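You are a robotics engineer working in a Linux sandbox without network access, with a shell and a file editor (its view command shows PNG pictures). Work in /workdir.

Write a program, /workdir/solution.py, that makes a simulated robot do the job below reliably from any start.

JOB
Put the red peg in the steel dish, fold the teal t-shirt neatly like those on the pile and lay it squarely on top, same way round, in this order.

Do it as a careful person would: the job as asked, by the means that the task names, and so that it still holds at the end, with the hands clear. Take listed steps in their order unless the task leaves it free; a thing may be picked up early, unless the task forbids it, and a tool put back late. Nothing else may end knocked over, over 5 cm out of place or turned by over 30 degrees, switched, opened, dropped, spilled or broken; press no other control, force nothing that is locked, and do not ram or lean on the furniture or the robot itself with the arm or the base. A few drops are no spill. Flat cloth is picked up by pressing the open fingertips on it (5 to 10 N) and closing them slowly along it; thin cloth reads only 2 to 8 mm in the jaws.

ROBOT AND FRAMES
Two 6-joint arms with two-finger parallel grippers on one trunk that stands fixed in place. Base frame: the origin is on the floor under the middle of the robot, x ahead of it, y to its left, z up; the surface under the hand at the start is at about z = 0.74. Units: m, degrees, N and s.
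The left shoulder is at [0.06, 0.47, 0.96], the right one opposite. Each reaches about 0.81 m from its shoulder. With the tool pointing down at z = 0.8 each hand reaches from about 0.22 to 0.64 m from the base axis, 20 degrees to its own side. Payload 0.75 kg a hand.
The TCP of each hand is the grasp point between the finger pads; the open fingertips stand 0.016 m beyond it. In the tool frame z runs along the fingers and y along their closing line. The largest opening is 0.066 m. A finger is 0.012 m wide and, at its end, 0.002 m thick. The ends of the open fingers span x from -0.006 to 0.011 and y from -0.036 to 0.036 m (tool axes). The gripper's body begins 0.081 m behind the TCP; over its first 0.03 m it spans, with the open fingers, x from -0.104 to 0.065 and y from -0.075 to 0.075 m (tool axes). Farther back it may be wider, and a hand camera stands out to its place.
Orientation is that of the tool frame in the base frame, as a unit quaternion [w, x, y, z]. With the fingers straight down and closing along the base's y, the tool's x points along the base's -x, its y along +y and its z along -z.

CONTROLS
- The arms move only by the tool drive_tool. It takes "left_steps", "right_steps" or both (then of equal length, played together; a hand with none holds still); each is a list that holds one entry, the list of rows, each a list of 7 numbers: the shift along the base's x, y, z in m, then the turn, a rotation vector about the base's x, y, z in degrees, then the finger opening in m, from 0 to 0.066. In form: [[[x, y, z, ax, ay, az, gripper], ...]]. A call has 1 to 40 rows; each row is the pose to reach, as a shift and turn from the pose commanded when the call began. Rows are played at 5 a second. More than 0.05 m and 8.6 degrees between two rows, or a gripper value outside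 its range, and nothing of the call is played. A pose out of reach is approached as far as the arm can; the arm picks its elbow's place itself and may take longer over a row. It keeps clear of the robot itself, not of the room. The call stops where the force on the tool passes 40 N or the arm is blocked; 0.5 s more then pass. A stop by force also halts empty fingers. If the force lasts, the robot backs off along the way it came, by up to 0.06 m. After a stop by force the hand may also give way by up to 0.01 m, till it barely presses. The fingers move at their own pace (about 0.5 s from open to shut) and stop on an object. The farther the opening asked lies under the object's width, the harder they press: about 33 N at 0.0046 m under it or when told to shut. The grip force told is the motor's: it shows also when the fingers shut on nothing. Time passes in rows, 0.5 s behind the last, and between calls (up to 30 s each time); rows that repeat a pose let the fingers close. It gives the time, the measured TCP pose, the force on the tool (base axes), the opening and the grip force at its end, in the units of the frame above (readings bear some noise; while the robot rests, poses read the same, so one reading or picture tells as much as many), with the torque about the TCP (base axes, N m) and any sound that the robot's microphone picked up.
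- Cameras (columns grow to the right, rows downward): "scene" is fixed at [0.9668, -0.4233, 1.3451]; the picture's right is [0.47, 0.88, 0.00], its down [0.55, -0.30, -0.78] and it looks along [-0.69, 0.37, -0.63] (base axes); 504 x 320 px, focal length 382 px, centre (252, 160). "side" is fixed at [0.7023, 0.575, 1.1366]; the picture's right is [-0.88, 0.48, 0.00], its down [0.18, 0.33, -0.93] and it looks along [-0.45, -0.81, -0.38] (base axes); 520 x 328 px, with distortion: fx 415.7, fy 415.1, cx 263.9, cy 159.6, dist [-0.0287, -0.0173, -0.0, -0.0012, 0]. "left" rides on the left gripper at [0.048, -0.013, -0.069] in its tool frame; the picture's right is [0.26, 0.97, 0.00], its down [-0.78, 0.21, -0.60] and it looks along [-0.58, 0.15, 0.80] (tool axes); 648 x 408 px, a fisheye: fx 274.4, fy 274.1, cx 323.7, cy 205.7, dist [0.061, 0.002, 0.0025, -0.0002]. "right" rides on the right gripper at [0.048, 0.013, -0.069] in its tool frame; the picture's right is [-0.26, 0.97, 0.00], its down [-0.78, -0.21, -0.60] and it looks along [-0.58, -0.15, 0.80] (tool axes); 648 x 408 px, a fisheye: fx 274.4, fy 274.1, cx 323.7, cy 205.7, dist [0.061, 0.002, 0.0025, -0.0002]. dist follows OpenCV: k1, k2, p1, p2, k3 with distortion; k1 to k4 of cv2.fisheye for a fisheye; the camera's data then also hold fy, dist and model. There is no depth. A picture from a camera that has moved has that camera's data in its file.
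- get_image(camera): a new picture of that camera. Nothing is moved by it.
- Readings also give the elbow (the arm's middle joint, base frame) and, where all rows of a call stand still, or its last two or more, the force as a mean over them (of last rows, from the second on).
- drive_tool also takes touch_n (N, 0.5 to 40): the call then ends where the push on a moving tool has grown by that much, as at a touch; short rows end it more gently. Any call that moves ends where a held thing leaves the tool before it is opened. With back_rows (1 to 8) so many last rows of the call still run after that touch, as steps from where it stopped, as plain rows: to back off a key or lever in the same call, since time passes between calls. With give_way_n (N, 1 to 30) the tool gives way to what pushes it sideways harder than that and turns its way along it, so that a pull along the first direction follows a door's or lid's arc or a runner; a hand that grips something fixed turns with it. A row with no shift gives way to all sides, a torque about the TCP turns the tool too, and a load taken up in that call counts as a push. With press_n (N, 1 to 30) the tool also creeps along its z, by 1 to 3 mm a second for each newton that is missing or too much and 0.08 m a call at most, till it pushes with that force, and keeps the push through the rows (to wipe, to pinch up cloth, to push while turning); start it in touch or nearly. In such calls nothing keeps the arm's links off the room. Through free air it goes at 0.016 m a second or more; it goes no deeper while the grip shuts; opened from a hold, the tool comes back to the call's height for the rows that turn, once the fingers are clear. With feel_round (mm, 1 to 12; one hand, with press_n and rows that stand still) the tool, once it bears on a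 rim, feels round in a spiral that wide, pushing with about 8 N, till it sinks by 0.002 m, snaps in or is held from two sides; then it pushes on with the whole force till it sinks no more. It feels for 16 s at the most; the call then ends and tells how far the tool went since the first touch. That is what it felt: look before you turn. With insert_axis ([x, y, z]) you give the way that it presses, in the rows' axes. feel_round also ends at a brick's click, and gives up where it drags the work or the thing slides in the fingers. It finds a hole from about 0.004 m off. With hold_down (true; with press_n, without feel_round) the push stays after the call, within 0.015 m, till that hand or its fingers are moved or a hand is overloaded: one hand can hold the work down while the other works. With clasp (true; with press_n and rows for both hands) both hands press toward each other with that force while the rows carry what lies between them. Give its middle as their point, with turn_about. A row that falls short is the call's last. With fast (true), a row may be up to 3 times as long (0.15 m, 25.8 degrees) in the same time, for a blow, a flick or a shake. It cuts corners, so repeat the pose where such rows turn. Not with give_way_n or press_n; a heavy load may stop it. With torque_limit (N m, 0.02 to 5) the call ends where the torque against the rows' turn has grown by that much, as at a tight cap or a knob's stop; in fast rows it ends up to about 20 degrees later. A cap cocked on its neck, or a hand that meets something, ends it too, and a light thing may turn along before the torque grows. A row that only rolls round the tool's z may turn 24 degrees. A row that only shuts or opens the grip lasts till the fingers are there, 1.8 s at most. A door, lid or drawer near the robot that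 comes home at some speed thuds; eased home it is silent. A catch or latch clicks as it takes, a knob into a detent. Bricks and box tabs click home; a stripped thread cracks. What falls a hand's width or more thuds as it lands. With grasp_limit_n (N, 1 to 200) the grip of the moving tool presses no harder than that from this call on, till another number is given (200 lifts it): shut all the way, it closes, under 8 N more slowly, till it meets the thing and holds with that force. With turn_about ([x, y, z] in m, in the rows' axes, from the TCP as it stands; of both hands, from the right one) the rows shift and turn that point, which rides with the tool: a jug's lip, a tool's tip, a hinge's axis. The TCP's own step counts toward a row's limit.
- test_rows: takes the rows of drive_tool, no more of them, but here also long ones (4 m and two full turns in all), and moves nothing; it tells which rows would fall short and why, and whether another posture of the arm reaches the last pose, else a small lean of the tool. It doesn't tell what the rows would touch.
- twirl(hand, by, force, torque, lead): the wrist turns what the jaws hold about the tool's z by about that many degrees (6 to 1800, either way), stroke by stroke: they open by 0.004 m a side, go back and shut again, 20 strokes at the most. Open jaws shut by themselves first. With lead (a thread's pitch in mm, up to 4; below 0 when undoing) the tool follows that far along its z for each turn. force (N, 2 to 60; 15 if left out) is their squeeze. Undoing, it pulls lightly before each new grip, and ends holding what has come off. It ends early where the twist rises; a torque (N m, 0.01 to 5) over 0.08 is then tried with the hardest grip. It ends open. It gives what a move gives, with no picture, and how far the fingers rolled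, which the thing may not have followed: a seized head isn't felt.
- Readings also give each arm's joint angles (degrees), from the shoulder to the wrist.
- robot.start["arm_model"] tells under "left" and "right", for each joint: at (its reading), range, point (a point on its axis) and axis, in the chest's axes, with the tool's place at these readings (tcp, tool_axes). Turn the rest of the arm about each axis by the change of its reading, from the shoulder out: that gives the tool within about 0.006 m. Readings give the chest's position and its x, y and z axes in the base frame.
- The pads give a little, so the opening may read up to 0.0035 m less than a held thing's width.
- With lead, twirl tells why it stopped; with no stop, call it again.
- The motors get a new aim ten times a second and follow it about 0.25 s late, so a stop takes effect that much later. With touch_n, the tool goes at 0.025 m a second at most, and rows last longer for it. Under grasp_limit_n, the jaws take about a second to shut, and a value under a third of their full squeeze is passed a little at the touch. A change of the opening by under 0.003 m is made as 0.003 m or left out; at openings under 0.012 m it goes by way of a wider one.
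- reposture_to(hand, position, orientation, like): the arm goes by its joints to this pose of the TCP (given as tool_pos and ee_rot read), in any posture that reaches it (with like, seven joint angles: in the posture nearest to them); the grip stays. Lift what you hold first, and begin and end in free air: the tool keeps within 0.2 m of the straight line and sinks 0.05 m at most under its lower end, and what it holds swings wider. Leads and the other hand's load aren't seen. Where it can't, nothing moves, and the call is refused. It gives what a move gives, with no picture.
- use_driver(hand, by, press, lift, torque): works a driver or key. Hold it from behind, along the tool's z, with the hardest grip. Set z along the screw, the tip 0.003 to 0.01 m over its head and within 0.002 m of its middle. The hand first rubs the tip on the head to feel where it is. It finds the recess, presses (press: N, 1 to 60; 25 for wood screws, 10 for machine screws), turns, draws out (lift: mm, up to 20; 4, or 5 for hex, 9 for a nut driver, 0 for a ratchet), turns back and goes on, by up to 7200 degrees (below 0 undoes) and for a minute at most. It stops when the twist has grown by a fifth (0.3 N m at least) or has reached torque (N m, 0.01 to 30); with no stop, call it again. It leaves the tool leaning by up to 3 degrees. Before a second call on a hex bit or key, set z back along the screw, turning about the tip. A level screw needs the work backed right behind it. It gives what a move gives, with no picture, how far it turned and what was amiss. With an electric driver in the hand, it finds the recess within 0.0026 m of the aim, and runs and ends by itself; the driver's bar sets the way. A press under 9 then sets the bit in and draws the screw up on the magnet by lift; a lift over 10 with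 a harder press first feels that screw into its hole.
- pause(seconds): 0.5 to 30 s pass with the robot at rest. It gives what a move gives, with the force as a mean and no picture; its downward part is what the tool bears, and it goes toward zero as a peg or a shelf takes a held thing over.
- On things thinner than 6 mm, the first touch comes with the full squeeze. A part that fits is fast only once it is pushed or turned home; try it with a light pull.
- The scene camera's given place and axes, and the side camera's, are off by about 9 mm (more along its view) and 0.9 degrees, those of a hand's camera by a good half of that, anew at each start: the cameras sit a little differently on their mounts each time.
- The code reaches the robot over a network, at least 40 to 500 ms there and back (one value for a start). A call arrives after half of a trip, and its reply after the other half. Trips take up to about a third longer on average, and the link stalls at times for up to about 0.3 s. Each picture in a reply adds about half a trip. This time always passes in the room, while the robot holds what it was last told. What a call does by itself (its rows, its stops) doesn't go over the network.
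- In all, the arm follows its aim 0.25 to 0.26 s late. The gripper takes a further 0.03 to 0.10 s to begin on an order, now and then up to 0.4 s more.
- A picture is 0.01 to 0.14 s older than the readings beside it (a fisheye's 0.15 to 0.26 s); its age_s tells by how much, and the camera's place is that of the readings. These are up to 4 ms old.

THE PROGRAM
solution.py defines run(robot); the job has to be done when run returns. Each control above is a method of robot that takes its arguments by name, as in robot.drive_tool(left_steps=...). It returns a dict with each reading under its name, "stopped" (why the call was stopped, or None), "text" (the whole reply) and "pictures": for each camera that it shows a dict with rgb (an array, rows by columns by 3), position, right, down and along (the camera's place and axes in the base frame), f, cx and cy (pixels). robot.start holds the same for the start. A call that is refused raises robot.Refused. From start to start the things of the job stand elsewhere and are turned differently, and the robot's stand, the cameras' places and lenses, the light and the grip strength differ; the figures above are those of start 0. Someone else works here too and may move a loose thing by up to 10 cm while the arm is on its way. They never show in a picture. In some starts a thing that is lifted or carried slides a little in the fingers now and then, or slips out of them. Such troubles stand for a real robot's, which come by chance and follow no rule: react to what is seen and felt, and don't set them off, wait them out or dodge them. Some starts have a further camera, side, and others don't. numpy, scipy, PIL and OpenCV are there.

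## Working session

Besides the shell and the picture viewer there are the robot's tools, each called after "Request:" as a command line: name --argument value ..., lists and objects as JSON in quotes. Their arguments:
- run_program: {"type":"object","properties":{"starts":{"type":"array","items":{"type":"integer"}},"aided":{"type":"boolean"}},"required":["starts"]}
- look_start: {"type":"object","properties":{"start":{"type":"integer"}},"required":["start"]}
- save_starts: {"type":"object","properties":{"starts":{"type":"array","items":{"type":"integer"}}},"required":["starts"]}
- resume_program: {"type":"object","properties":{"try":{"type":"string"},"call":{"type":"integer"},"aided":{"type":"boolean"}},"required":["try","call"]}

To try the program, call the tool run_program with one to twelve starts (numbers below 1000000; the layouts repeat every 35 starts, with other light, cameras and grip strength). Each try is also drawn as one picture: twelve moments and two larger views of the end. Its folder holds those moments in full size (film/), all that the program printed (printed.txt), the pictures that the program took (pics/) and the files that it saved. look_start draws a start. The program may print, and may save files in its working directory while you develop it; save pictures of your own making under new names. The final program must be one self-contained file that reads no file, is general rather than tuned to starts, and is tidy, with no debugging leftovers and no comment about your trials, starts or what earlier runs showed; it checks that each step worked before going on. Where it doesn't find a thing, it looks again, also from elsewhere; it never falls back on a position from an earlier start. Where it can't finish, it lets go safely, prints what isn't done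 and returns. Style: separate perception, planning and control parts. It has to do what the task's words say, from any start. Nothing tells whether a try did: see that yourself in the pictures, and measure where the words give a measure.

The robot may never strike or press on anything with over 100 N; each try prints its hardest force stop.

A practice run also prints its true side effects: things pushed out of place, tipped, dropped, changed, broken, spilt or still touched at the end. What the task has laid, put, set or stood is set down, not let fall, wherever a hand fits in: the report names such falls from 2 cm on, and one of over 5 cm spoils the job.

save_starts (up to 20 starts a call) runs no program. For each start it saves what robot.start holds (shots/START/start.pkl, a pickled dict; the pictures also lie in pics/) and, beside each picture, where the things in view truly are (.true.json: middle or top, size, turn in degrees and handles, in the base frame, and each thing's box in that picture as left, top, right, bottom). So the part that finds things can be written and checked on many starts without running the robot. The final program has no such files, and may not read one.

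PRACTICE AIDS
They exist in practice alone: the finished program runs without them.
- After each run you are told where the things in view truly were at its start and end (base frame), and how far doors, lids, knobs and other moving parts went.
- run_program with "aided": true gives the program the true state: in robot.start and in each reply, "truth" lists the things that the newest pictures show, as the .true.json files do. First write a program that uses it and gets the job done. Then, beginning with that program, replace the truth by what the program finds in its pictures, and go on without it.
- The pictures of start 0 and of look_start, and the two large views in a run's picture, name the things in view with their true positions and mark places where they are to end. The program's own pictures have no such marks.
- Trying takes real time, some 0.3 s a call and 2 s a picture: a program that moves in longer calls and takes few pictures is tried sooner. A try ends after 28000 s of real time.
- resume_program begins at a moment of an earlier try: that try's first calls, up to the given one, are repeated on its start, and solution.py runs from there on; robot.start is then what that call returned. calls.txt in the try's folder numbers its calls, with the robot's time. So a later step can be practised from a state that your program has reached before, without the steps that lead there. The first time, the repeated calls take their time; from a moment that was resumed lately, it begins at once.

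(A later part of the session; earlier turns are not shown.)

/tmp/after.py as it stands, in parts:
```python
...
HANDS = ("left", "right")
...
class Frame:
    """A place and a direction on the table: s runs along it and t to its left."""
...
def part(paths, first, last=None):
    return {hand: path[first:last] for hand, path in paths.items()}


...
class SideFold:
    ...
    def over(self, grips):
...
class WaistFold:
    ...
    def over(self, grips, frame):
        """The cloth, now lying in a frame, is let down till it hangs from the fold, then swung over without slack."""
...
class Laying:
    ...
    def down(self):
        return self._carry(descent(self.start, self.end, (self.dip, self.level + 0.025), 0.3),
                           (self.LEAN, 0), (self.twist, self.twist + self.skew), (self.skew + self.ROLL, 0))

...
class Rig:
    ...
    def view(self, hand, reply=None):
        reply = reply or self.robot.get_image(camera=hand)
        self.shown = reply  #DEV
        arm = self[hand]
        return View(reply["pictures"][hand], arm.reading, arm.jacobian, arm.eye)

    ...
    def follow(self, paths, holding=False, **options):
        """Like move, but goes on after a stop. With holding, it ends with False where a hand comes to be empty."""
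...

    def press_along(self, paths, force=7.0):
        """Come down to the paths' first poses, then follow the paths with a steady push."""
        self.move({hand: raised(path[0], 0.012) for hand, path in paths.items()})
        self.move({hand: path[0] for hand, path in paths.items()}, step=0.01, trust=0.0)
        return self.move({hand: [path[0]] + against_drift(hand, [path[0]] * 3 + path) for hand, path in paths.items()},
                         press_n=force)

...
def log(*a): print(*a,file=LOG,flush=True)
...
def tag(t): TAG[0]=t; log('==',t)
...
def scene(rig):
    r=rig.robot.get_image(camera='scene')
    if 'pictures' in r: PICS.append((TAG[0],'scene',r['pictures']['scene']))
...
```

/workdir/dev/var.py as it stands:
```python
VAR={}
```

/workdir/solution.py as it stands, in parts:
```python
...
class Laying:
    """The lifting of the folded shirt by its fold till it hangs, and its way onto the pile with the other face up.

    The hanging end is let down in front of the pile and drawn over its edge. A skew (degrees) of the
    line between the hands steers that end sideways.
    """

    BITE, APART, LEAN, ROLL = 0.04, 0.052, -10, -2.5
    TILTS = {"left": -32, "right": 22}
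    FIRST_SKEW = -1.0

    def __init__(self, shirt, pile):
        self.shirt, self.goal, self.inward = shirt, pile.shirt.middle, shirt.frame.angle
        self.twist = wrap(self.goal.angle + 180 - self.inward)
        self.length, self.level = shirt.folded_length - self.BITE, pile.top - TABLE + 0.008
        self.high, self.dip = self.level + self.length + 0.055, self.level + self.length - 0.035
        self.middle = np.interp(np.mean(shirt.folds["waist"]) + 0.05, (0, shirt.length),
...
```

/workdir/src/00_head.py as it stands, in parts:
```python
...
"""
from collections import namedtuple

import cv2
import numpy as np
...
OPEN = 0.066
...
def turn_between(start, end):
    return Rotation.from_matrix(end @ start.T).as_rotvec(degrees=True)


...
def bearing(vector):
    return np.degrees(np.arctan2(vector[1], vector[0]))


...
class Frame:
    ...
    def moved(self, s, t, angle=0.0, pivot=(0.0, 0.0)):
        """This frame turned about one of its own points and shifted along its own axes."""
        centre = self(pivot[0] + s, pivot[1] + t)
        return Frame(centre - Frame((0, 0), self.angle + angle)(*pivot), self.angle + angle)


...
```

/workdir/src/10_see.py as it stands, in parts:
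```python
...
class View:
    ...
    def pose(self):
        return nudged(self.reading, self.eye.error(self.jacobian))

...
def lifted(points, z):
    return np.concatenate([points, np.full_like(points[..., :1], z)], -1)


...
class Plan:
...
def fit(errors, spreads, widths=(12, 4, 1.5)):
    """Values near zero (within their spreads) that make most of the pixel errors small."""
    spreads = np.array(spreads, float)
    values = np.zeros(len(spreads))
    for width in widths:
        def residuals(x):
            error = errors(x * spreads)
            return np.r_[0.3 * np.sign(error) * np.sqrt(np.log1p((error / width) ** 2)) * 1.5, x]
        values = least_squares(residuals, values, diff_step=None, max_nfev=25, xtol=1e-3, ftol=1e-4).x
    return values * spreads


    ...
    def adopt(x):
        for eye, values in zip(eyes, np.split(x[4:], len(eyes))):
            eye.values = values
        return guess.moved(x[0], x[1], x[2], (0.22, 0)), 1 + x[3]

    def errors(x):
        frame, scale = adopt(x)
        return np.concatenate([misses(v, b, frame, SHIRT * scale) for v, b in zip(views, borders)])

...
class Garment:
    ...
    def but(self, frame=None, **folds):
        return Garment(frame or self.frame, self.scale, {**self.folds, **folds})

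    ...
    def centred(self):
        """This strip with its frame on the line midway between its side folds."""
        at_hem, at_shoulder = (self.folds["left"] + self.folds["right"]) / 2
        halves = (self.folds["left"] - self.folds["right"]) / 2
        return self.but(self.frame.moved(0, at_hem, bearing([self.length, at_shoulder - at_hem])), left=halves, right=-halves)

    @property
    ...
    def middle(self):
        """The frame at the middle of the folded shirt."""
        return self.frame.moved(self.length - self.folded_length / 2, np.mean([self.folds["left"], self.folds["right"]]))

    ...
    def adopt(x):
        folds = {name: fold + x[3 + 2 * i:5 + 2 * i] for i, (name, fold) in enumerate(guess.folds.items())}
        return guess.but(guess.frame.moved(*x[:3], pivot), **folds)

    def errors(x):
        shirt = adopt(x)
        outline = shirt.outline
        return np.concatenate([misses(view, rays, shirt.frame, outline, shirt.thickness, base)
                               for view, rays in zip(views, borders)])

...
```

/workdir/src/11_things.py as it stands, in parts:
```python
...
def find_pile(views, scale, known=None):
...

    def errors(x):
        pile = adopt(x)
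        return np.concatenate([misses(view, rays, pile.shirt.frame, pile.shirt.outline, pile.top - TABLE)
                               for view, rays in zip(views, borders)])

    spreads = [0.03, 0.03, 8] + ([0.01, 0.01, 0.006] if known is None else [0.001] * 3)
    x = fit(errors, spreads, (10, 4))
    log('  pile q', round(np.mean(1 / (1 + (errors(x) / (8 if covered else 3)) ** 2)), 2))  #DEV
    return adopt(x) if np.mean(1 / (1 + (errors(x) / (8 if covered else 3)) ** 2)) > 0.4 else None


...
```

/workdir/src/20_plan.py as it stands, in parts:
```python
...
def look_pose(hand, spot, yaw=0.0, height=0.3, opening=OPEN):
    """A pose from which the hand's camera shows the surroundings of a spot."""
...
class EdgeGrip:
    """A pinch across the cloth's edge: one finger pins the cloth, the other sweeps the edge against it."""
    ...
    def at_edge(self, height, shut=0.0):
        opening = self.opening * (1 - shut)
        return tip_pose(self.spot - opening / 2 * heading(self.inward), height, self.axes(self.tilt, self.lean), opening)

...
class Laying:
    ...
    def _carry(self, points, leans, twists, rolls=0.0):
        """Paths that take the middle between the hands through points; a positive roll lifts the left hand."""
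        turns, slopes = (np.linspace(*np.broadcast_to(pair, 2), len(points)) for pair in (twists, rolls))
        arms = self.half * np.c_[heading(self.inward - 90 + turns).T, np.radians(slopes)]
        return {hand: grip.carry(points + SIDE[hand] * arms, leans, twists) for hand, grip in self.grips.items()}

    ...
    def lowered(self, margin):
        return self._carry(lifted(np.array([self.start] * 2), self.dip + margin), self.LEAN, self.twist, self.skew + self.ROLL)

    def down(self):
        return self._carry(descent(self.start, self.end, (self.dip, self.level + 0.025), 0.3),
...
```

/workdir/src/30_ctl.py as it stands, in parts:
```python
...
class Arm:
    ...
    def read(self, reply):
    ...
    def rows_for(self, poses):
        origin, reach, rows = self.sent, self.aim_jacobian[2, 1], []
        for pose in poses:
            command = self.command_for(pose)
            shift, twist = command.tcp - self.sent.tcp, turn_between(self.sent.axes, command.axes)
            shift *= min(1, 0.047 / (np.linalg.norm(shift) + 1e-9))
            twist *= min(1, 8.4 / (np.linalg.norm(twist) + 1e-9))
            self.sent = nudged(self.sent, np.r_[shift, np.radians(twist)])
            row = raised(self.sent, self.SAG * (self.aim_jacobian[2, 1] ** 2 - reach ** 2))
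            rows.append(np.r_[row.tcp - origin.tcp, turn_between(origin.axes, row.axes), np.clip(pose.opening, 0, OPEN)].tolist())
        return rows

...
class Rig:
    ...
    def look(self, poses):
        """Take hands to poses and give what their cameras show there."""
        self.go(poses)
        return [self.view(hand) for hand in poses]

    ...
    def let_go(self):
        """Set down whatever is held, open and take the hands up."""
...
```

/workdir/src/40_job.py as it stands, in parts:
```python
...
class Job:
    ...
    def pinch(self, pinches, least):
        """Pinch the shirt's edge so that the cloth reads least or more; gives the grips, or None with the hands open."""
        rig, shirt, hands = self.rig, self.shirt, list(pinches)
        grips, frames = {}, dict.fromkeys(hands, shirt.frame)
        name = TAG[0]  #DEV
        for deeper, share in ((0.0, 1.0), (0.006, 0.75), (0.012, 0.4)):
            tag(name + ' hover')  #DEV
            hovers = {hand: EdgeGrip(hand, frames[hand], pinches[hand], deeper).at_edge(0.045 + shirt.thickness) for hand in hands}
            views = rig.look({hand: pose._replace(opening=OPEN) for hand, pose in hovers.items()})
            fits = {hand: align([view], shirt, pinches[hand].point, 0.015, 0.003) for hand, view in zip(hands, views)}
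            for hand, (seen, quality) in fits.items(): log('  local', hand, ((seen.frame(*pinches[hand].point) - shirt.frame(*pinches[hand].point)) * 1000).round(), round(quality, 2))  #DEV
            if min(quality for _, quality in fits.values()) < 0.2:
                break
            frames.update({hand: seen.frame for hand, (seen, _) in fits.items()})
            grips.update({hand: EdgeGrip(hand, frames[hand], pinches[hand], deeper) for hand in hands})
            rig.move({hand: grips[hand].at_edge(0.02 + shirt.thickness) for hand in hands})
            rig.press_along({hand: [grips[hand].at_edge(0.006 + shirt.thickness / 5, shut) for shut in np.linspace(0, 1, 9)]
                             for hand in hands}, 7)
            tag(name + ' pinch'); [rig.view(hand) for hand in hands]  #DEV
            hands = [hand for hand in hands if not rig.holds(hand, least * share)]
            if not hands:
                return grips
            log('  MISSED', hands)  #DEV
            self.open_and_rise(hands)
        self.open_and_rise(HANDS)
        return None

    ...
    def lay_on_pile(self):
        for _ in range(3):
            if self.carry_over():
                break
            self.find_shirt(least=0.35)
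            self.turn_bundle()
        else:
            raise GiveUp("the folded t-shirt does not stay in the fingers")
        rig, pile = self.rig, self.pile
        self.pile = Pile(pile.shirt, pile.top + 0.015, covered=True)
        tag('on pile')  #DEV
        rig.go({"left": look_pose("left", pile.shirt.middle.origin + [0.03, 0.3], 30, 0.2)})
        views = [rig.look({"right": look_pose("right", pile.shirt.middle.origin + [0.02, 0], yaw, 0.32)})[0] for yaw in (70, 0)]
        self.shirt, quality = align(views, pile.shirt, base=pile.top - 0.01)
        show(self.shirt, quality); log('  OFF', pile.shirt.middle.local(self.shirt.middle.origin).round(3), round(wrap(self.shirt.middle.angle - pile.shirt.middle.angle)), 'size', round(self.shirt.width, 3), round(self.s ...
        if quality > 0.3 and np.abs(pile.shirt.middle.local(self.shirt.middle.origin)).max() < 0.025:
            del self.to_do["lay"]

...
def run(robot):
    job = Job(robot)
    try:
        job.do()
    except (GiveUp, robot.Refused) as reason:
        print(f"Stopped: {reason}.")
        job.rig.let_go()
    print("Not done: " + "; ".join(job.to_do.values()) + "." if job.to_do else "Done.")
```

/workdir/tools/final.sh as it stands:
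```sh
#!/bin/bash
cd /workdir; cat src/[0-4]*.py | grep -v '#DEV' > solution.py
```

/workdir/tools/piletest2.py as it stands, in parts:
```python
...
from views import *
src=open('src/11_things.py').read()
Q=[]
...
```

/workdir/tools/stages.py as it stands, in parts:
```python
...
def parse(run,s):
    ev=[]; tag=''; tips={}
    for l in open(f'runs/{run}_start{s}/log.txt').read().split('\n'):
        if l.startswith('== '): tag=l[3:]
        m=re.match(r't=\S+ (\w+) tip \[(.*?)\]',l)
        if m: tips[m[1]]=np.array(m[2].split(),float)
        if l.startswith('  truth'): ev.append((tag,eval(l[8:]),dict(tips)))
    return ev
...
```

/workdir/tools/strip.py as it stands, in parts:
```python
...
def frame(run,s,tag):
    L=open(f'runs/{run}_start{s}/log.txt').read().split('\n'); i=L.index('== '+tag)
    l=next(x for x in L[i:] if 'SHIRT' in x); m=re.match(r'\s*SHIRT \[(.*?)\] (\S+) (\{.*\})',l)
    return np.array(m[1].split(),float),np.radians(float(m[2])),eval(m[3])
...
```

```bash
cd /workdir; python3 - <<'EOF'
def rep(p,a,b):
    s=open(p).read(); assert s.count(a)==1,(p,a,s.count(a)); open(p,'w').write(s.replace(a,b))
rep('src/10_see.py','''        return self.but(self.frame.moved(0, at_hem, bearing([self.length, at_shoulder - at_hem])), left=halves, right=-halves)
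''','''        frame = self.frame.moved(0, at_hem, bearing([self.length, at_shoulder - at_hem]))
        return self.but(frame, left=halves, right=-halves)
''')
rep('src/10_see.py',', diff_step=None, max_nfev',', max_nfev')
rep('src/10_see.py','''0.3 * np.sign(error) * np.sqrt(np.log1p((error / width) ** 2)) * 1.5''','''0.45 * np.sign(error) * np.sqrt(np.log1p((error / width) ** 2))''')
rep('src/20_plan.py','''        return self._carry(lifted(np.array([self.start] * 2), self.dip + margin), self.LEAN, self.twist, self.skew + self.ROLL)
''','''        return self._carry(lifted(np.array([self.start] * 2), self.dip + margin),
                           self.LEAN, self.twist, self.skew + self.ROLL)
''')
rep('src/30_ctl.py','''            rows.append(np.r_[row.tcp - origin.tcp, turn_between(origin.axes, row.axes), np.clip(pose.opening, 0, OPEN)].tolist())
''','''            opening = np.clip(pose.opening, 0, OPEN)
            rows.append(np.r_[row.tcp - origin.tcp, turn_between(origin.axes, row.axes), opening].tolist())
''')
rep('src/40_job.py','''            hovers = {hand: EdgeGrip(hand, frames[hand], pinches[hand], deeper).at_edge(0.045 + shirt.thickness) for hand in hands}
            views = rig.look({hand: pose._replace(opening=OPEN) for hand, pose in hovers.items()})
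''','''            guesses = {hand: EdgeGrip(hand, frames[hand], pinches[hand], deeper) for hand in hands}
            views = rig.look({hand: grip.at_edge(0.045 + shirt.thickness)._replace(opening=OPEN)
                              for hand, grip in guesses.items()})
''')
rep('src/40_job.py','''        views = [rig.look({"right": look_pose("right", pile.shirt.middle.origin + [0.02, 0], yaw, 0.32)})[0] for yaw in (70, 0)]
''','''        views = [rig.look({"right": look_pose("right", pile.shirt.middle.origin + [0.02, 0], yaw, 0.32)})[0]
                 for yaw in (70, 0)]
''')
rep('src/11_things.py','''    log('  pile q', round(np.mean(1 / (1 + (errors(x) / (8 if covered else 3)) ** 2)), 2))  #DEV
    return adopt(x) if np.mean(1 / (1 + (errors(x) / (8 if covered else 3)) ** 2)) > 0.4 else None
''','''    quality = np.mean(1 / (1 + (errors(x) / (8 if covered else 3)) ** 2))
    log('  pile q', round(quality, 2))  #DEV
    return adopt(x) if quality > 0.4 else None
''')
rep('src/40_job.py','''    except (GiveUp, robot.Refused) as reason:
        print(f"Stopped: {reason}.")
        job.rig.let_go()
''','''    except (GiveUp, robot.Refused, ValueError) as reason:
        print(f"Stopped: {reason}.")
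        with suppress(robot.Refused):
            job.rig.let_go()
''')
rep('src/00_head.py','from collections import namedtuple\n','from collections import namedtuple\nfrom contextlib import suppress\n')
EOF
tools/final.sh; python3 - <<'EOF'
import ast,re,collections
s=open('/workdir/solution.py').read(); t=ast.parse(s)
names=set()
for n in ast.walk(t):
    if isinstance(n,(ast.FunctionDef,ast.ClassDef)): names.add(n.name)
    if isinstance(n,ast.Name) and isinstance(n.ctx,ast.Store): names.add(n.id)
    if isinstance(n,ast.Attribute) and isinstance(n.ctx,ast.Store): names.add(n.attr)
    if isinstance(n,ast.arg): names.add(n.arg)
loads=collections.Counter()
for n in ast.walk(t):
    if isinstance(n,ast.Name) and isinstance(n.ctx,ast.Load): loads[n.id]+=1
    if isinstance(n,ast.Attribute) and isinstance(n.ctx,ast.Load): loads[n.attr]+=1
print('unused',[n for n in names if not loads[n] and not n.startswith('__')])
import builtins
allloads={n.id for n in ast.walk(t) if isinstance(n,ast.Name) and isinstance(n.ctx,ast.Load)}
print('undefined',allloads-names-set(dir(builtins)))
for f in ast.walk(t):
    if isinstance(f,ast.FunctionDef):
        st={n.id for n in ast.walk(f) if isinstance(n,ast.Name) and isinstance(n.ctx,ast.Store)}|{a.arg for a in f.args.args}
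        ld={n.id for n in ast.walk(f) if isinstance(n,ast.Name) and isinstance(n.ctx,ast.Load)}
        u=st-ld-{'_','self'}
        if u: print(f.name,u)
print([ (i,len(l)) for i,l in enumerate(s.split('\n')) if len(l)>125])
print(re.findall(r'\n{4,}',s).__len__(), [s[m.end():m.end()+30] for m in re.finditer(r'[^\n]\n{1,2}(?=(class |def |# ====))',s)])
EOF
sed -n '/^# The job/,$p' solution.py
```

```text
unused ['run', '_']
undefined {'suppress', 'namedtuple', 'least_squares', 'cv2', 'reason', 'np', 'map_coordinates', 'Rotation'}
[]
1 ['# ============================', '# ============================', '# ============================', '# ============================', '# ============================', '# ============================', 'class Arm:\n    """One arm: whe', '# ============================']
# The job
# ======================================================================================

# Views of the whole table: for each hand a spot, a height, a yaw and a tilt.
SURVEY = ((((0.32, 0.20), 0.27, 0, 0), ((0.30, -0.15), 0.27, 0, 0)),
          (((0.50, 0.22), 0.20, 0, 12), ((0.48, -0.14), 0.20, 20, 15)),
          (((0.50, 0.27), 0.16, -80, 20), ((0.45, -0.10), 0.18, 80, 25)),
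          (((0.30, 0.30), 0.17, -60, 10), ((0.31, -0.05), 0.17, 60, 15)))
# Spots and yaws from which the right hand looks over its side of the table.
LOOKOUTS = (((0.33, -0.38), 80), ((0.40, -0.33), 0), ((0.36, -0.46), -20), ((0.36, -0.22), -70),
            ((0.50, -0.36), -80), ((0.45, -0.15), 30))
# Where the shirt is brought for each fold, so that both hands reach its edge and the fold's far side.
FOR_LEFT_FOLD = Frame((0.47, -0.10), 84)
FOR_RIGHT_FOLD = Frame((0.32, -0.11), 90)
FOR_WAIST_FOLD = Frame((0.379, -0.08), 54)
# Where the middles of the folded shirt and of the pile must be for both hands to reach both.
FOR_LIFTING = Frame((0.32, 0.115), 150)
FOR_LAYING = (0.325, -0.155)


class Job:
    def __init__(self, robot):
        self.rig = Rig(robot)
        self.shirt = self.pile = self.peg = self.dish = None
        self.to_do = {"peg": "put the red peg in the steel dish", "fold": "fold the teal t-shirt",
                      "lay": "lay the t-shirt squarely on the pile"}

    def do(self):
        self.get_bearings()
        self.put_peg_in_dish()
        del self.to_do["peg"]
        self.fold_shirt()
        del self.to_do["fold"]
        self.turn_bundle()
        self.look_at_pile()
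        home = self.pile.shirt.middle
        self.to_do["pile"] = "put the pile back in its place"
        try:
            self.fetch_pile()
            self.lay_on_pile()
        finally:
            self.rig.let_go()
            self.return_pile(home)
        self.check_peg()

    # ---- Looking round ----

    def get_bearings(self):
        """Find the shirt, the hands' errors, the pile, the dish and the peg."""
        rig = self.rig
        views = [rig.view(hand, rig.robot.start) for hand in HANDS]
        for higher in (0.0, 0.03, 0.06):
            for poses in SURVEY:
                views += rig.look({hand: raised(hand_pose(*pose), higher) for hand, pose in zip(HANDS, poses)})
            for hand in HANDS:
                rig[hand].eye.mount = find_mount([view for view in views if view.eye is rig[hand].eye])
            self.shirt, quality = calibrate(views, [rig[hand].eye for hand in HANDS])
            if quality > 0.7:
                break
            views = []
        else:
            raise GiveUp("the teal t-shirt is not seen lying spread out")
        views = [view for view in views if view.eye is rig["right"].eye]
        for lookouts in zip(LOOKOUTS[::2], LOOKOUTS[1::2]):
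            views = [rig.look({"right": look_pose("right", spot, yaw, 0.32)})[0] for spot, yaw in lookouts] + views
            self.pile = find_pile(views[:4], self.shirt.scale)
            if self.pile:
                break
            views = []
        else:
            raise GiveUp("the pile is not seen")
        self.dish = find_dish(views) or self.look_for("steel dish", find_dish)
        self.peg = self.see_peg(views) or self.look_for("red peg", self.see_peg)

    def look_for(self, name, find, near=None, yaw=-80):
        """Look from one place after another, first round a spot if one is given, till a thing is found."""
        looks = [] if near is None else [(near, yaw, 0.22, near), (near, wrap(yaw + 90, 180), 0.3, near)]
        for spot, yaw, height, around in looks + [(spot, yaw, 0.3, None) for spot, yaw in LOOKOUTS]:
            opening = 0.0 if self.rig.holds("right") else OPEN
            found = find(self.rig.look({"right": look_pose("right", spot, yaw, height, opening)}), around)
            if found:
                return found
        raise GiveUp(f"the {name} is not seen")

    # ---- The peg ----

    def see_peg(self, views, near=None):
        return find_peg(views, self.pile, near)

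    def put_peg_in_dish(self):
        for _ in range(6):
            held_at = self.pick_peg()
            if held_at is not None:
                self.set_peg_down(held_at)
            if self.peg_is_in_dish(self.peg.origin if held_at is None else self.dish.origin):
                return
        raise GiveUp("the peg does not stay in the fingers or in the dish")

    def pick_peg(self):
        """Close in on the peg and lift it; gives the height at which it was gripped, or None."""
        rig = self.rig
        yaw = wrap(self.peg.angle - 20, 180) + 20
        for height in (0.12, 0.05, 0.05, 0.05):
            views = rig.look({"right": raised(reaching_pose("right", self.peg.origin, 0.003, tool_axes(yaw), OPEN), height)})
            peg = self.see_peg(views, self.peg.origin)
            if peg is None or height < 0.1 and np.linalg.norm(peg.origin - self.peg.origin) > 0.04:
                rig.rise(["right"], 0.15 - height)
                return None
            shift, self.peg = np.linalg.norm(peg.origin - self.peg.origin), peg
            yaw += wrap(peg.angle - yaw, 180)
            if height < 0.1 and shift < 0.015:
                break
        grip = reaching_pose("right", self.peg.origin, 0.003, tool_axes(yaw), 0.04)
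        rig.move({"right": raised(grip, 0.025)})
        if rig.move({"right": grip}, step=0.01, trust=0.0):
            rig.move({"right": [grip._replace(opening=0.0)] * 3}, trust=0.0)
        held_at = rig["right"].tip[2] - TABLE
        rig.rise(["right"], 0.10, None if rig.holds("right", 0.006) else 0.04)
        return held_at if rig.holds("right", 0.006) else None

    def set_peg_down(self, held_at):
        rig = self.rig
        self.dish = self.look_for("steel dish", find_dish, self.dish.origin, wrap(self.dish.angle + 45, 180) - 45)
        down = reaching_pose("right", self.dish.origin, held_at + 0.006, tool_axes(wrap(self.dish.angle + 45, 180) - 45))
        rig.go({"right": raised(down, 0.07)})
        if rig.holds("right"):
            rig.move({"right": down}, step=0.012, trust=0.0)
            rig.move({"right": [rig["right"].aim._replace(opening=0.028)] * 3}, trust=0.0)
            rig.rise(["right"], 0.07)

    def peg_is_in_dish(self, near):
        self.peg = self.look_for("red peg", self.see_peg, near)
        if np.linalg.norm(self.peg.origin - self.dish.origin) > 0.15:
            return False
        self.dish = find_dish([self.rig.view("right")], near) or self.look_for("steel dish", find_dish, self.dish.origin)
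        return lies_in(self.peg, self.dish)

    def check_peg(self):
        self.to_do["peg"] = "put the red peg in the steel dish"
        if not self.peg_is_in_dish(self.dish.origin):
            self.put_peg_in_dish()
        del self.to_do["peg"]

    # ---- Handling the shirt ----

    def find_shirt(self, swing=0.0, least=0.45):
        """Look at the shirt and fit its outline anew; it may be turned by up to swing from what is expected."""
        shirt = self.shirt
        first, last = shirt.outline[:, 0].min(), shirt.outline[:, 0].max()
        if "waist" in shirt.folds:
            spots = {"left": (shirt.middle.origin + [0.0, 0.04], -20), "right": (shirt.middle.origin + [0.0, -0.2], 0)}
        else:
            spots = {"left": (shirt.frame(last - 0.11, 0.015), shirt.frame.angle - 90),
                     "right": (shirt.frame(first + 0.025, 0.015), shirt.frame.angle - 90)}
        for spots, slack in ((spots, 14), ({"left": ((0.40, 0.22), 0), "right": ((0.36, -0.10), 0)}, 26),
                             ({"left": ((0.34, 0.14), -50), "right": ((0.44, -0.18), 50)}, 38)):
            height = 0.25 if "waist" in shirt.folds else 0.3
            views = self.rig.look({hand: look_pose(hand, spot, yaw, height) for hand, (spot, yaw) in spots.items()})
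            self.shirt, quality = search(views, shirt, np.arange(min(swing, 0) - slack, max(swing, 0) + slack, 3))
            if quality > least:
                return
        raise GiveUp("the t-shirt does not lie as it should")

    def slide(self, goal, spots, yaws, splay=0.0):
        """Press the fingertips on two spots of the shirt, slide it to another frame and look where it has got to."""
        rig, swing = self.rig, wrap(self.shirt.frame.angle - goal.angle)
        paths = slide_paths(self.shirt.frame, goal, {hand: np.array(spot) for hand, spot in spots.items()}, yaws,
                            0.006 + 8 * self.shirt.thickness ** 2, splay)
        rig.go({hand: raised(path[0], 0.1) for hand, path in paths.items()})
        rig.press_along(paths, 6)
        rig.rise(HANDS, 0.06)
        self.shirt = self.shirt.but(goal)
        if "waist" in self.shirt.folds:
            self.shirt = self.shirt.folded(self.pile.shirt.width, self.pile.shirt.folded_length)
        self.find_shirt(swing, 0.4)

    def bring(self, goal, spots, yaws, tolerance):
        """Slide the shirt till both its ends are where the goal has them; yaws are those at the goal."""
        ends = np.array([(0, 0), (self.shirt.length, 0)])
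        for _ in range(4):
            if np.linalg.norm(self.shirt.frame.place(ends) - goal.place(ends), axis=1).max() < tolerance:
                return
            swing = wrap(self.shirt.frame.angle - goal.angle)
            self.slide(goal, spots, {hand: yaw + swing for hand, yaw in yaws.items()})
        raise GiveUp("the t-shirt does not slide within reach")

    def pinch(self, pinches, least):
        """Pinch the shirt's edge so that the cloth reads least or more; gives the grips, or None with the hands open."""
        rig, shirt, hands = self.rig, self.shirt, list(pinches)
        grips, frames = {}, dict.fromkeys(hands, shirt.frame)
        for deeper, share in ((0.0, 1.0), (0.006, 0.75), (0.012, 0.4)):
            guesses = {hand: EdgeGrip(hand, frames[hand], pinches[hand], deeper) for hand in hands}
            views = rig.look({hand: grip.at_edge(0.045 + shirt.thickness)._replace(opening=OPEN)
                              for hand, grip in guesses.items()})
            fits = {hand: align([view], shirt, pinches[hand].point, 0.015, 0.003) for hand, view in zip(hands, views)}
            if min(quality for _, quality in fits.values()) < 0.2:
                break
            frames.update({hand: seen.frame for hand, (seen, _) in fits.items()})
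            grips.update({hand: EdgeGrip(hand, frames[hand], pinches[hand], deeper) for hand in hands})
            rig.move({hand: grips[hand].at_edge(0.02 + shirt.thickness) for hand in hands})
            rig.press_along({hand: [grips[hand].at_edge(0.006 + shirt.thickness / 5, shut) for shut in np.linspace(0, 1, 9)]
                             for hand in hands}, 7)
            hands = [hand for hand in hands if not rig.holds(hand, least * share)]
            if not hands:
                return grips
            self.open_and_rise(hands)
        self.open_and_rise(HANDS)
        return None

    def open_and_rise(self, hands):
        self.rig.move({hand: [self.rig[hand].aim._replace(opening=0.022)] * 3 for hand in hands})
        self.rig.rise(hands, 0.05)

    def lift(self, paths, earlier=None, **options):
        """Take pinched cloth along paths. If it slips from a hand, lay it back the way it came, let go and give False."""
        rig = self.rig
        if rig.follow(paths, holding=True, **options):
            return True
        last = rig.progress(paths)
        ways = {hand: (earlier[hand] if earlier else []) + path[:last + 1] for hand, path in paths.items()}
        rig.follow({hand: [raised(pose, 0.01) for pose in way[::-1]] for hand, way in ways.items()}, step=0.03)
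        self.open_and_rise(HANDS)
        return False

    def release(self, direction, opening):
        self.rig.follow({hand: release_path(hand, self.rig[hand].aim, direction, opening) for hand in HANDS})

    # ---- Folding ----

    def fold_shirt(self):
        """Fold the shirt, which lies on its face: both sides over the back, then the hem up to the collar."""
        for fold in (self.fold_left, self.fold_right, self.fold_waist):
            for _ in range(4):
                done = fold()
                self.find_shirt()
                if done:
                    break
            else:
                raise GiveUp("the cloth does not stay in the fingers")

    def fold_left(self):
        self.bring(FOR_LEFT_FOLD, {"left": (0.35, 0.06), "right": (0.06, -0.07)}, {"left": 46, "right": 86}, 0.08)
        return self.fold_side("left")

    def fold_right(self):
        self.bring(FOR_RIGHT_FOLD, {"left": (0.39, -0.03), "right": (0.05, -0.025)}, {"left": -16, "right": 54}, 0.03)
        return self.fold_side("right")

    def fold_side(self, name):
        fold = SideFold(self.shirt, name, self.pile.shirt.width)
        grips = self.pinch(fold.pinches, 0.002)
        if not grips:
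            return False
        paths = fold.over(grips)
        if not self.lift(part(paths, 0, 6), step=0.03, trust=0.9):
            return False
        self.rig.follow(part(paths, 6), step=0.03)
        self.release(fold.direction, 0.014)
        self.shirt = fold.result
        return True

    def fold_waist(self):
        rig, size = self.rig, (self.pile.shirt.width, self.pile.shirt.folded_length)
        self.shirt = self.shirt.centred()
        self.bring(FOR_WAIST_FOLD, {"left": (0.415, 0.0), "right": (0.04, 0.0)}, {"left": -36, "right": 44}, 0.05)
        shirt = self.shirt = self.shirt.centred()
        fold = WaistFold(shirt, size[1])
        rig.go(fold.approach)
        grips = self.pinch(fold.pinches, 0.002)
        if not grips:
            return False
        paths = fold.up(grips)
        if not self.lift(part(paths, 0, 5), step=0.03):
            return False
        rig.follow(part(paths, 5), step=0.03, trust=0.9)
        frame = find_drawn([rig.view(hand) for hand in HANDS], shirt, fold.HEIGHT)
        paths = fold.over(grips, frame)
        rig.follow(part(paths, 0, 9), step=0.03)
        rig.follow(part(paths, 9), step=0.03)
        self.release(frame.along, 0.016)
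        rig.go({"left": hand_pose((0.38, 0.22), 0.25, -160), "right": hand_pose((0.42, -0.15), 0.25, -36)})
        self.shirt = Garment(frame, shirt.scale).folded(*size)
        return True

    def turn_bundle(self):
        """Slide the folded shirt round till its fold faces away from the robot."""
        for _ in range(6):
            middle = self.shirt.middle
            angle, shift = wrap(FOR_LIFTING.angle - middle.angle), FOR_LIFTING.origin - middle.origin
            if abs(angle) < 14 and np.linalg.norm(shift) < 0.025:
                return
            share = 1 / np.ceil(abs(angle) / 66 + 1e-6)
            direction = 85 - angle * share / 2
            spots = spots_abreast(self.shirt, direction)
            goal = Frame(middle.origin + share * shift, middle.angle + share * angle)
            self.slide(goal.moved(*-np.mean(list(spots.values()), 0)), spots, dict.fromkeys(HANDS, direction - 90), 14)
        raise GiveUp("the folded t-shirt does not slide within reach")

    # ---- The pile ----

    def look_at_pile(self):
        self.rig.go({"left": look_pose("left", (0.34, 0.24), -60, 0.25)})
        middle = self.pile.shirt.middle.origin
        for spot, yaw in (((middle + [0.03, 0], 0), (middle + [0.03, -0.03], 60)) + LOOKOUTS):
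            found = find_pile(self.rig.look({"right": look_pose("right", spot, yaw, 0.32)}), self.shirt.scale, self.pile)
            if found:
                self.pile = found
                return
        raise GiveUp("the pile is not seen")

    def push_pile(self, hand, goal, tilts):
        """Push the pile sideways by its lowest shirt."""
        rig = self.rig
        for room in (0.0, 0.02, 0.04):
            approach, path = push_path(self.pile, goal, tilts, room)
            rig.go({hand: raised(approach, 0.12)})
            if not rig.move({hand: raised(approach, 0.035)}, step=0.03):
                continue
            rig.move({hand: approach}, step=0.012, trust=0.0, touch_n=12)
            short = rig[hand].pose.tcp[2] - approach.tcp[2]
            # If the table stops the fingers early, the path is raised; past a low thing, they slant down into it.
            path = [raised(pose, np.clip(short, 0, 0.006)) for pose in path] if short < 0.012 else path[1:]
            for first in range(0, len(path), 5):
                rig.follow({hand: path[first:first + 5]}, trust=0.3)
            rig.move({hand: drawn_back(path[-1], 0.01)})
            self.pile = self.pile.at(goal)
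            break
        rig.rise([hand], 0.13)

    def fetch_pile(self):
        """Bring the pile to where the left hand reaches it too."""
        goal = Frame(FOR_LAYING, self.pile.shirt.middle.angle)
        for _ in range(3):
            self.push_pile("right", goal, (20, 25))
            self.look_at_pile()
            if self.pile.shirt.middle.origin[1] > goal.origin[1] - 0.02:
                return
        raise GiveUp("the pile does not slide within reach")

    def return_pile(self, home):
        home = Frame(np.maximum(home.origin, [0.305, -np.inf]), home.angle)
        for _ in range(4):
            middle = self.pile.shirt.middle
            if np.linalg.norm((middle.origin - home.origin) / [0.04, 0.022]) < 1:
                del self.to_do["pile"]
                return
            if middle.origin[1] > -0.19:
                share = (-0.21 - middle.origin[1]) / (home.origin[1] - middle.origin[1])
                self.rig.go({"right": look_pose("right", middle.origin + [0.03, -0.1])})
                self.push_pile("left", Frame(middle.origin + share * (home.origin - middle.origin), middle.angle), (38, 38))
                self.rig.go({"left": look_pose("left", (0.34, 0.24), -60, 0.25)})
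            self.push_pile("right", home, (27, 36) if middle.origin[1] > home.origin[1] else (20, 25))
            self.look_at_pile()
        raise GiveUp("the pile does not slide back")

    def lay_on_pile(self):
        for _ in range(3):
            if self.carry_over():
                break
            self.find_shirt(least=0.35)
            self.turn_bundle()
        else:
            raise GiveUp("the folded t-shirt does not stay in the fingers")
        rig, pile = self.rig, self.pile
        self.pile = Pile(pile.shirt, pile.top + 0.015, covered=True)
        rig.go({"left": look_pose("left", pile.shirt.middle.origin + [0.03, 0.3], 30, 0.2)})
        views = [rig.look({"right": look_pose("right", pile.shirt.middle.origin + [0.02, 0], yaw, 0.32)})[0]
                 for yaw in (70, 0)]
        self.shirt, quality = align(views, pile.shirt, base=pile.top - 0.01)
        if quality > 0.3 and np.abs(pile.shirt.middle.local(self.shirt.middle.origin)).max() < 0.025:
            del self.to_do["lay"]

    def carry_over(self):
        """Take the folded shirt from the table to the pile; gives False, with the shirt on the table, if that fails."""
        rig = self.rig
        views = rig.look({"left": look_pose("left", self.shirt.middle.origin + [0.02, 0.05], -60, 0.25),
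                          "right": look_pose("right", self.pile.shirt.middle.origin + [0.03, -0.03], 60, 0.3)})
        shirt, quality = align(views[:1], self.shirt, slack=0.006)
        if quality < 0.35:
            return False
        self.shirt = shirt
        laying = Laying(shirt, self.pile)
        rig.go(laying.approach)
        grips = self.pinch(laying.pinches, 0.004)
        if not grips:
            return False
        laying.take(grips, {hand: rig[hand].tip for hand in HANDS})
        if not self.lift(laying.up(), step=0.03, trust=0.9):
            return False
        if not self.lift(laying.across(), laying.up(), step=0.02, trust=0.9):
            return False
        miss = self.draw_onto_pile(laying)
        if abs(miss) > 0.011 and all(map(rig.holds, HANDS)):
            laying.steer(miss)
            rig.follow(laying.back_up(), step=0.03, trust=0.9)
            self.draw_onto_pile(laying)
        self.release(-laying.goal.along, 0.024)
        return True

    def draw_onto_pile(self, laying):
        """Lay the hanging shirt down without letting go; gives how far to the right its collar's end is seen to lie."""
        rig = self.rig
        for margin in (0.045, 0.02):
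            rig.follow(laying.lowered(margin), step=0.015, trust=0.9)
        paths = laying.down()
        rig.follow(part(paths, 0, 7), step=0.02)
        rig.follow(part(paths, 7), step=0.02)
        out = overhang(rig.view("right"), self.pile)
        return 0.0 if out is None else out - 0.002


def run(robot):
    job = Job(robot)
    try:
        job.do()
    except (GiveUp, robot.Refused, ValueError) as reason:
        print(f"Stopped: {reason}.")
        with suppress(robot.Refused):
            job.rig.let_go()
    print("Not done: " + "; ".join(job.to_do.values()) + "." if job.to_do else "Done.")
```

```bash
cd /workdir; python3 - <<'EOF'
import re
def rep(p,a,b):
    s=open(p).read(); assert s.count(a)==1,(p,a,s.count(a)); open(p,'w').write(s.replace(a,b))
rep('src/30_ctl.py','''    def press_along(self''','''    def trace(self, paths, count, **options):
        """Follow paths so many poses a call, so that each call makes up for what the one before has missed."""
        for first in range(0, len(next(iter(paths.values()))), count):
            self.follow(part(paths, first, first + count), **options)

    def press_along(self''')
rep('src/40_job.py','''        paths = fold.over(grips, frame)
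        rig.follow(part(paths, 0, 9), step=0.03)
        tag('half over'); scene(rig); [rig.view(hand) for hand in HANDS]  #DEV
        rig.follow(part(paths, 9), step=0.03)
''','''        rig.trace(fold.over(grips, frame), 9, step=0.03)
''')
rep('src/40_job.py','''        paths = laying.down()
        rig.follow(part(paths, 0, 7), step=0.02)
        tag('midlay'); [rig.view(hand) for hand in HANDS]  #DEV
        rig.follow(part(paths, 7), step=0.02)
''','''        rig.trace(laying.down(), 7, step=0.02)
''')
rep('src/40_job.py','''            for first in range(0, len(path), 5):
                rig.follow({hand: path[first:first + 5]}, trust=0.3)
''','''            rig.trace({hand: path}, 5, trust=0.3)
''')
rep('src/40_job.py','''        home = Frame(np.maximum(home.origin''','''        """Push the pile back, with the left hand till the right one gets behind it, and no nearer than that one reaches."""
        home = Frame(np.maximum(home.origin''')
for f in ('00_head','10_see','11_things','20_plan','30_ctl'):
    p=f'src/{f}.py'; s=open(p).read().strip('\n')+'\n\n\n'; open(p,'w').write(s)
p='src/40_job.py'; s=open(p).read().strip('\n')+'\n'; open(p,'w').write(s)
for f in ('00_head','10_see','20_plan','30_ctl','40_job'):
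    p=f'src/{f}.py'; s=open(p).read()
    s=re.sub(r'(=====\n)\n(class |def )',r'\1\n\n\2',s); open(p,'w').write(s)
EOF
tools/mk.sh dev/var.py; sed 's/"left": -32, "right": 22/"left": -31.818181818181817, "right": 22/' solution.py > /tmp/after.py; python3 tools/dryrec.py 0,7,21 /tmp/after.py
python3 - <<'EOF'
import pickle,numpy as np
a=pickle.load(open('/tmp/before.py.rec','rb')); b=pickle.load(open('/tmp/after.py.rec','rb'))
print(len(a),len(b)); m=0
for x,y in zip(a,b):
    assert x[2]==y[2]
    for i in(0,1):
        assert (x[i] is None)==(y[i] is None)
        if x[i]: m=max(m,np.abs(np.array(x[i])-np.array(y[i])).max())
print(m)
EOF
tools/final.sh; grep -n -E "DEV|log\(|tag\(|show\(|report\(|scene\(" solution.py | grep -v np.log; awk 'length>125' solution.py; python3 -c "import ast;ast.parse(open('/workdir/solution.py').read())"; cp solution.py final_v1.py
```

```text
Done.
start 0 clock 290
Done.
start 7 clock 290
Done.
start 21 clock 292
402 402
4.440892098500626e-16
```

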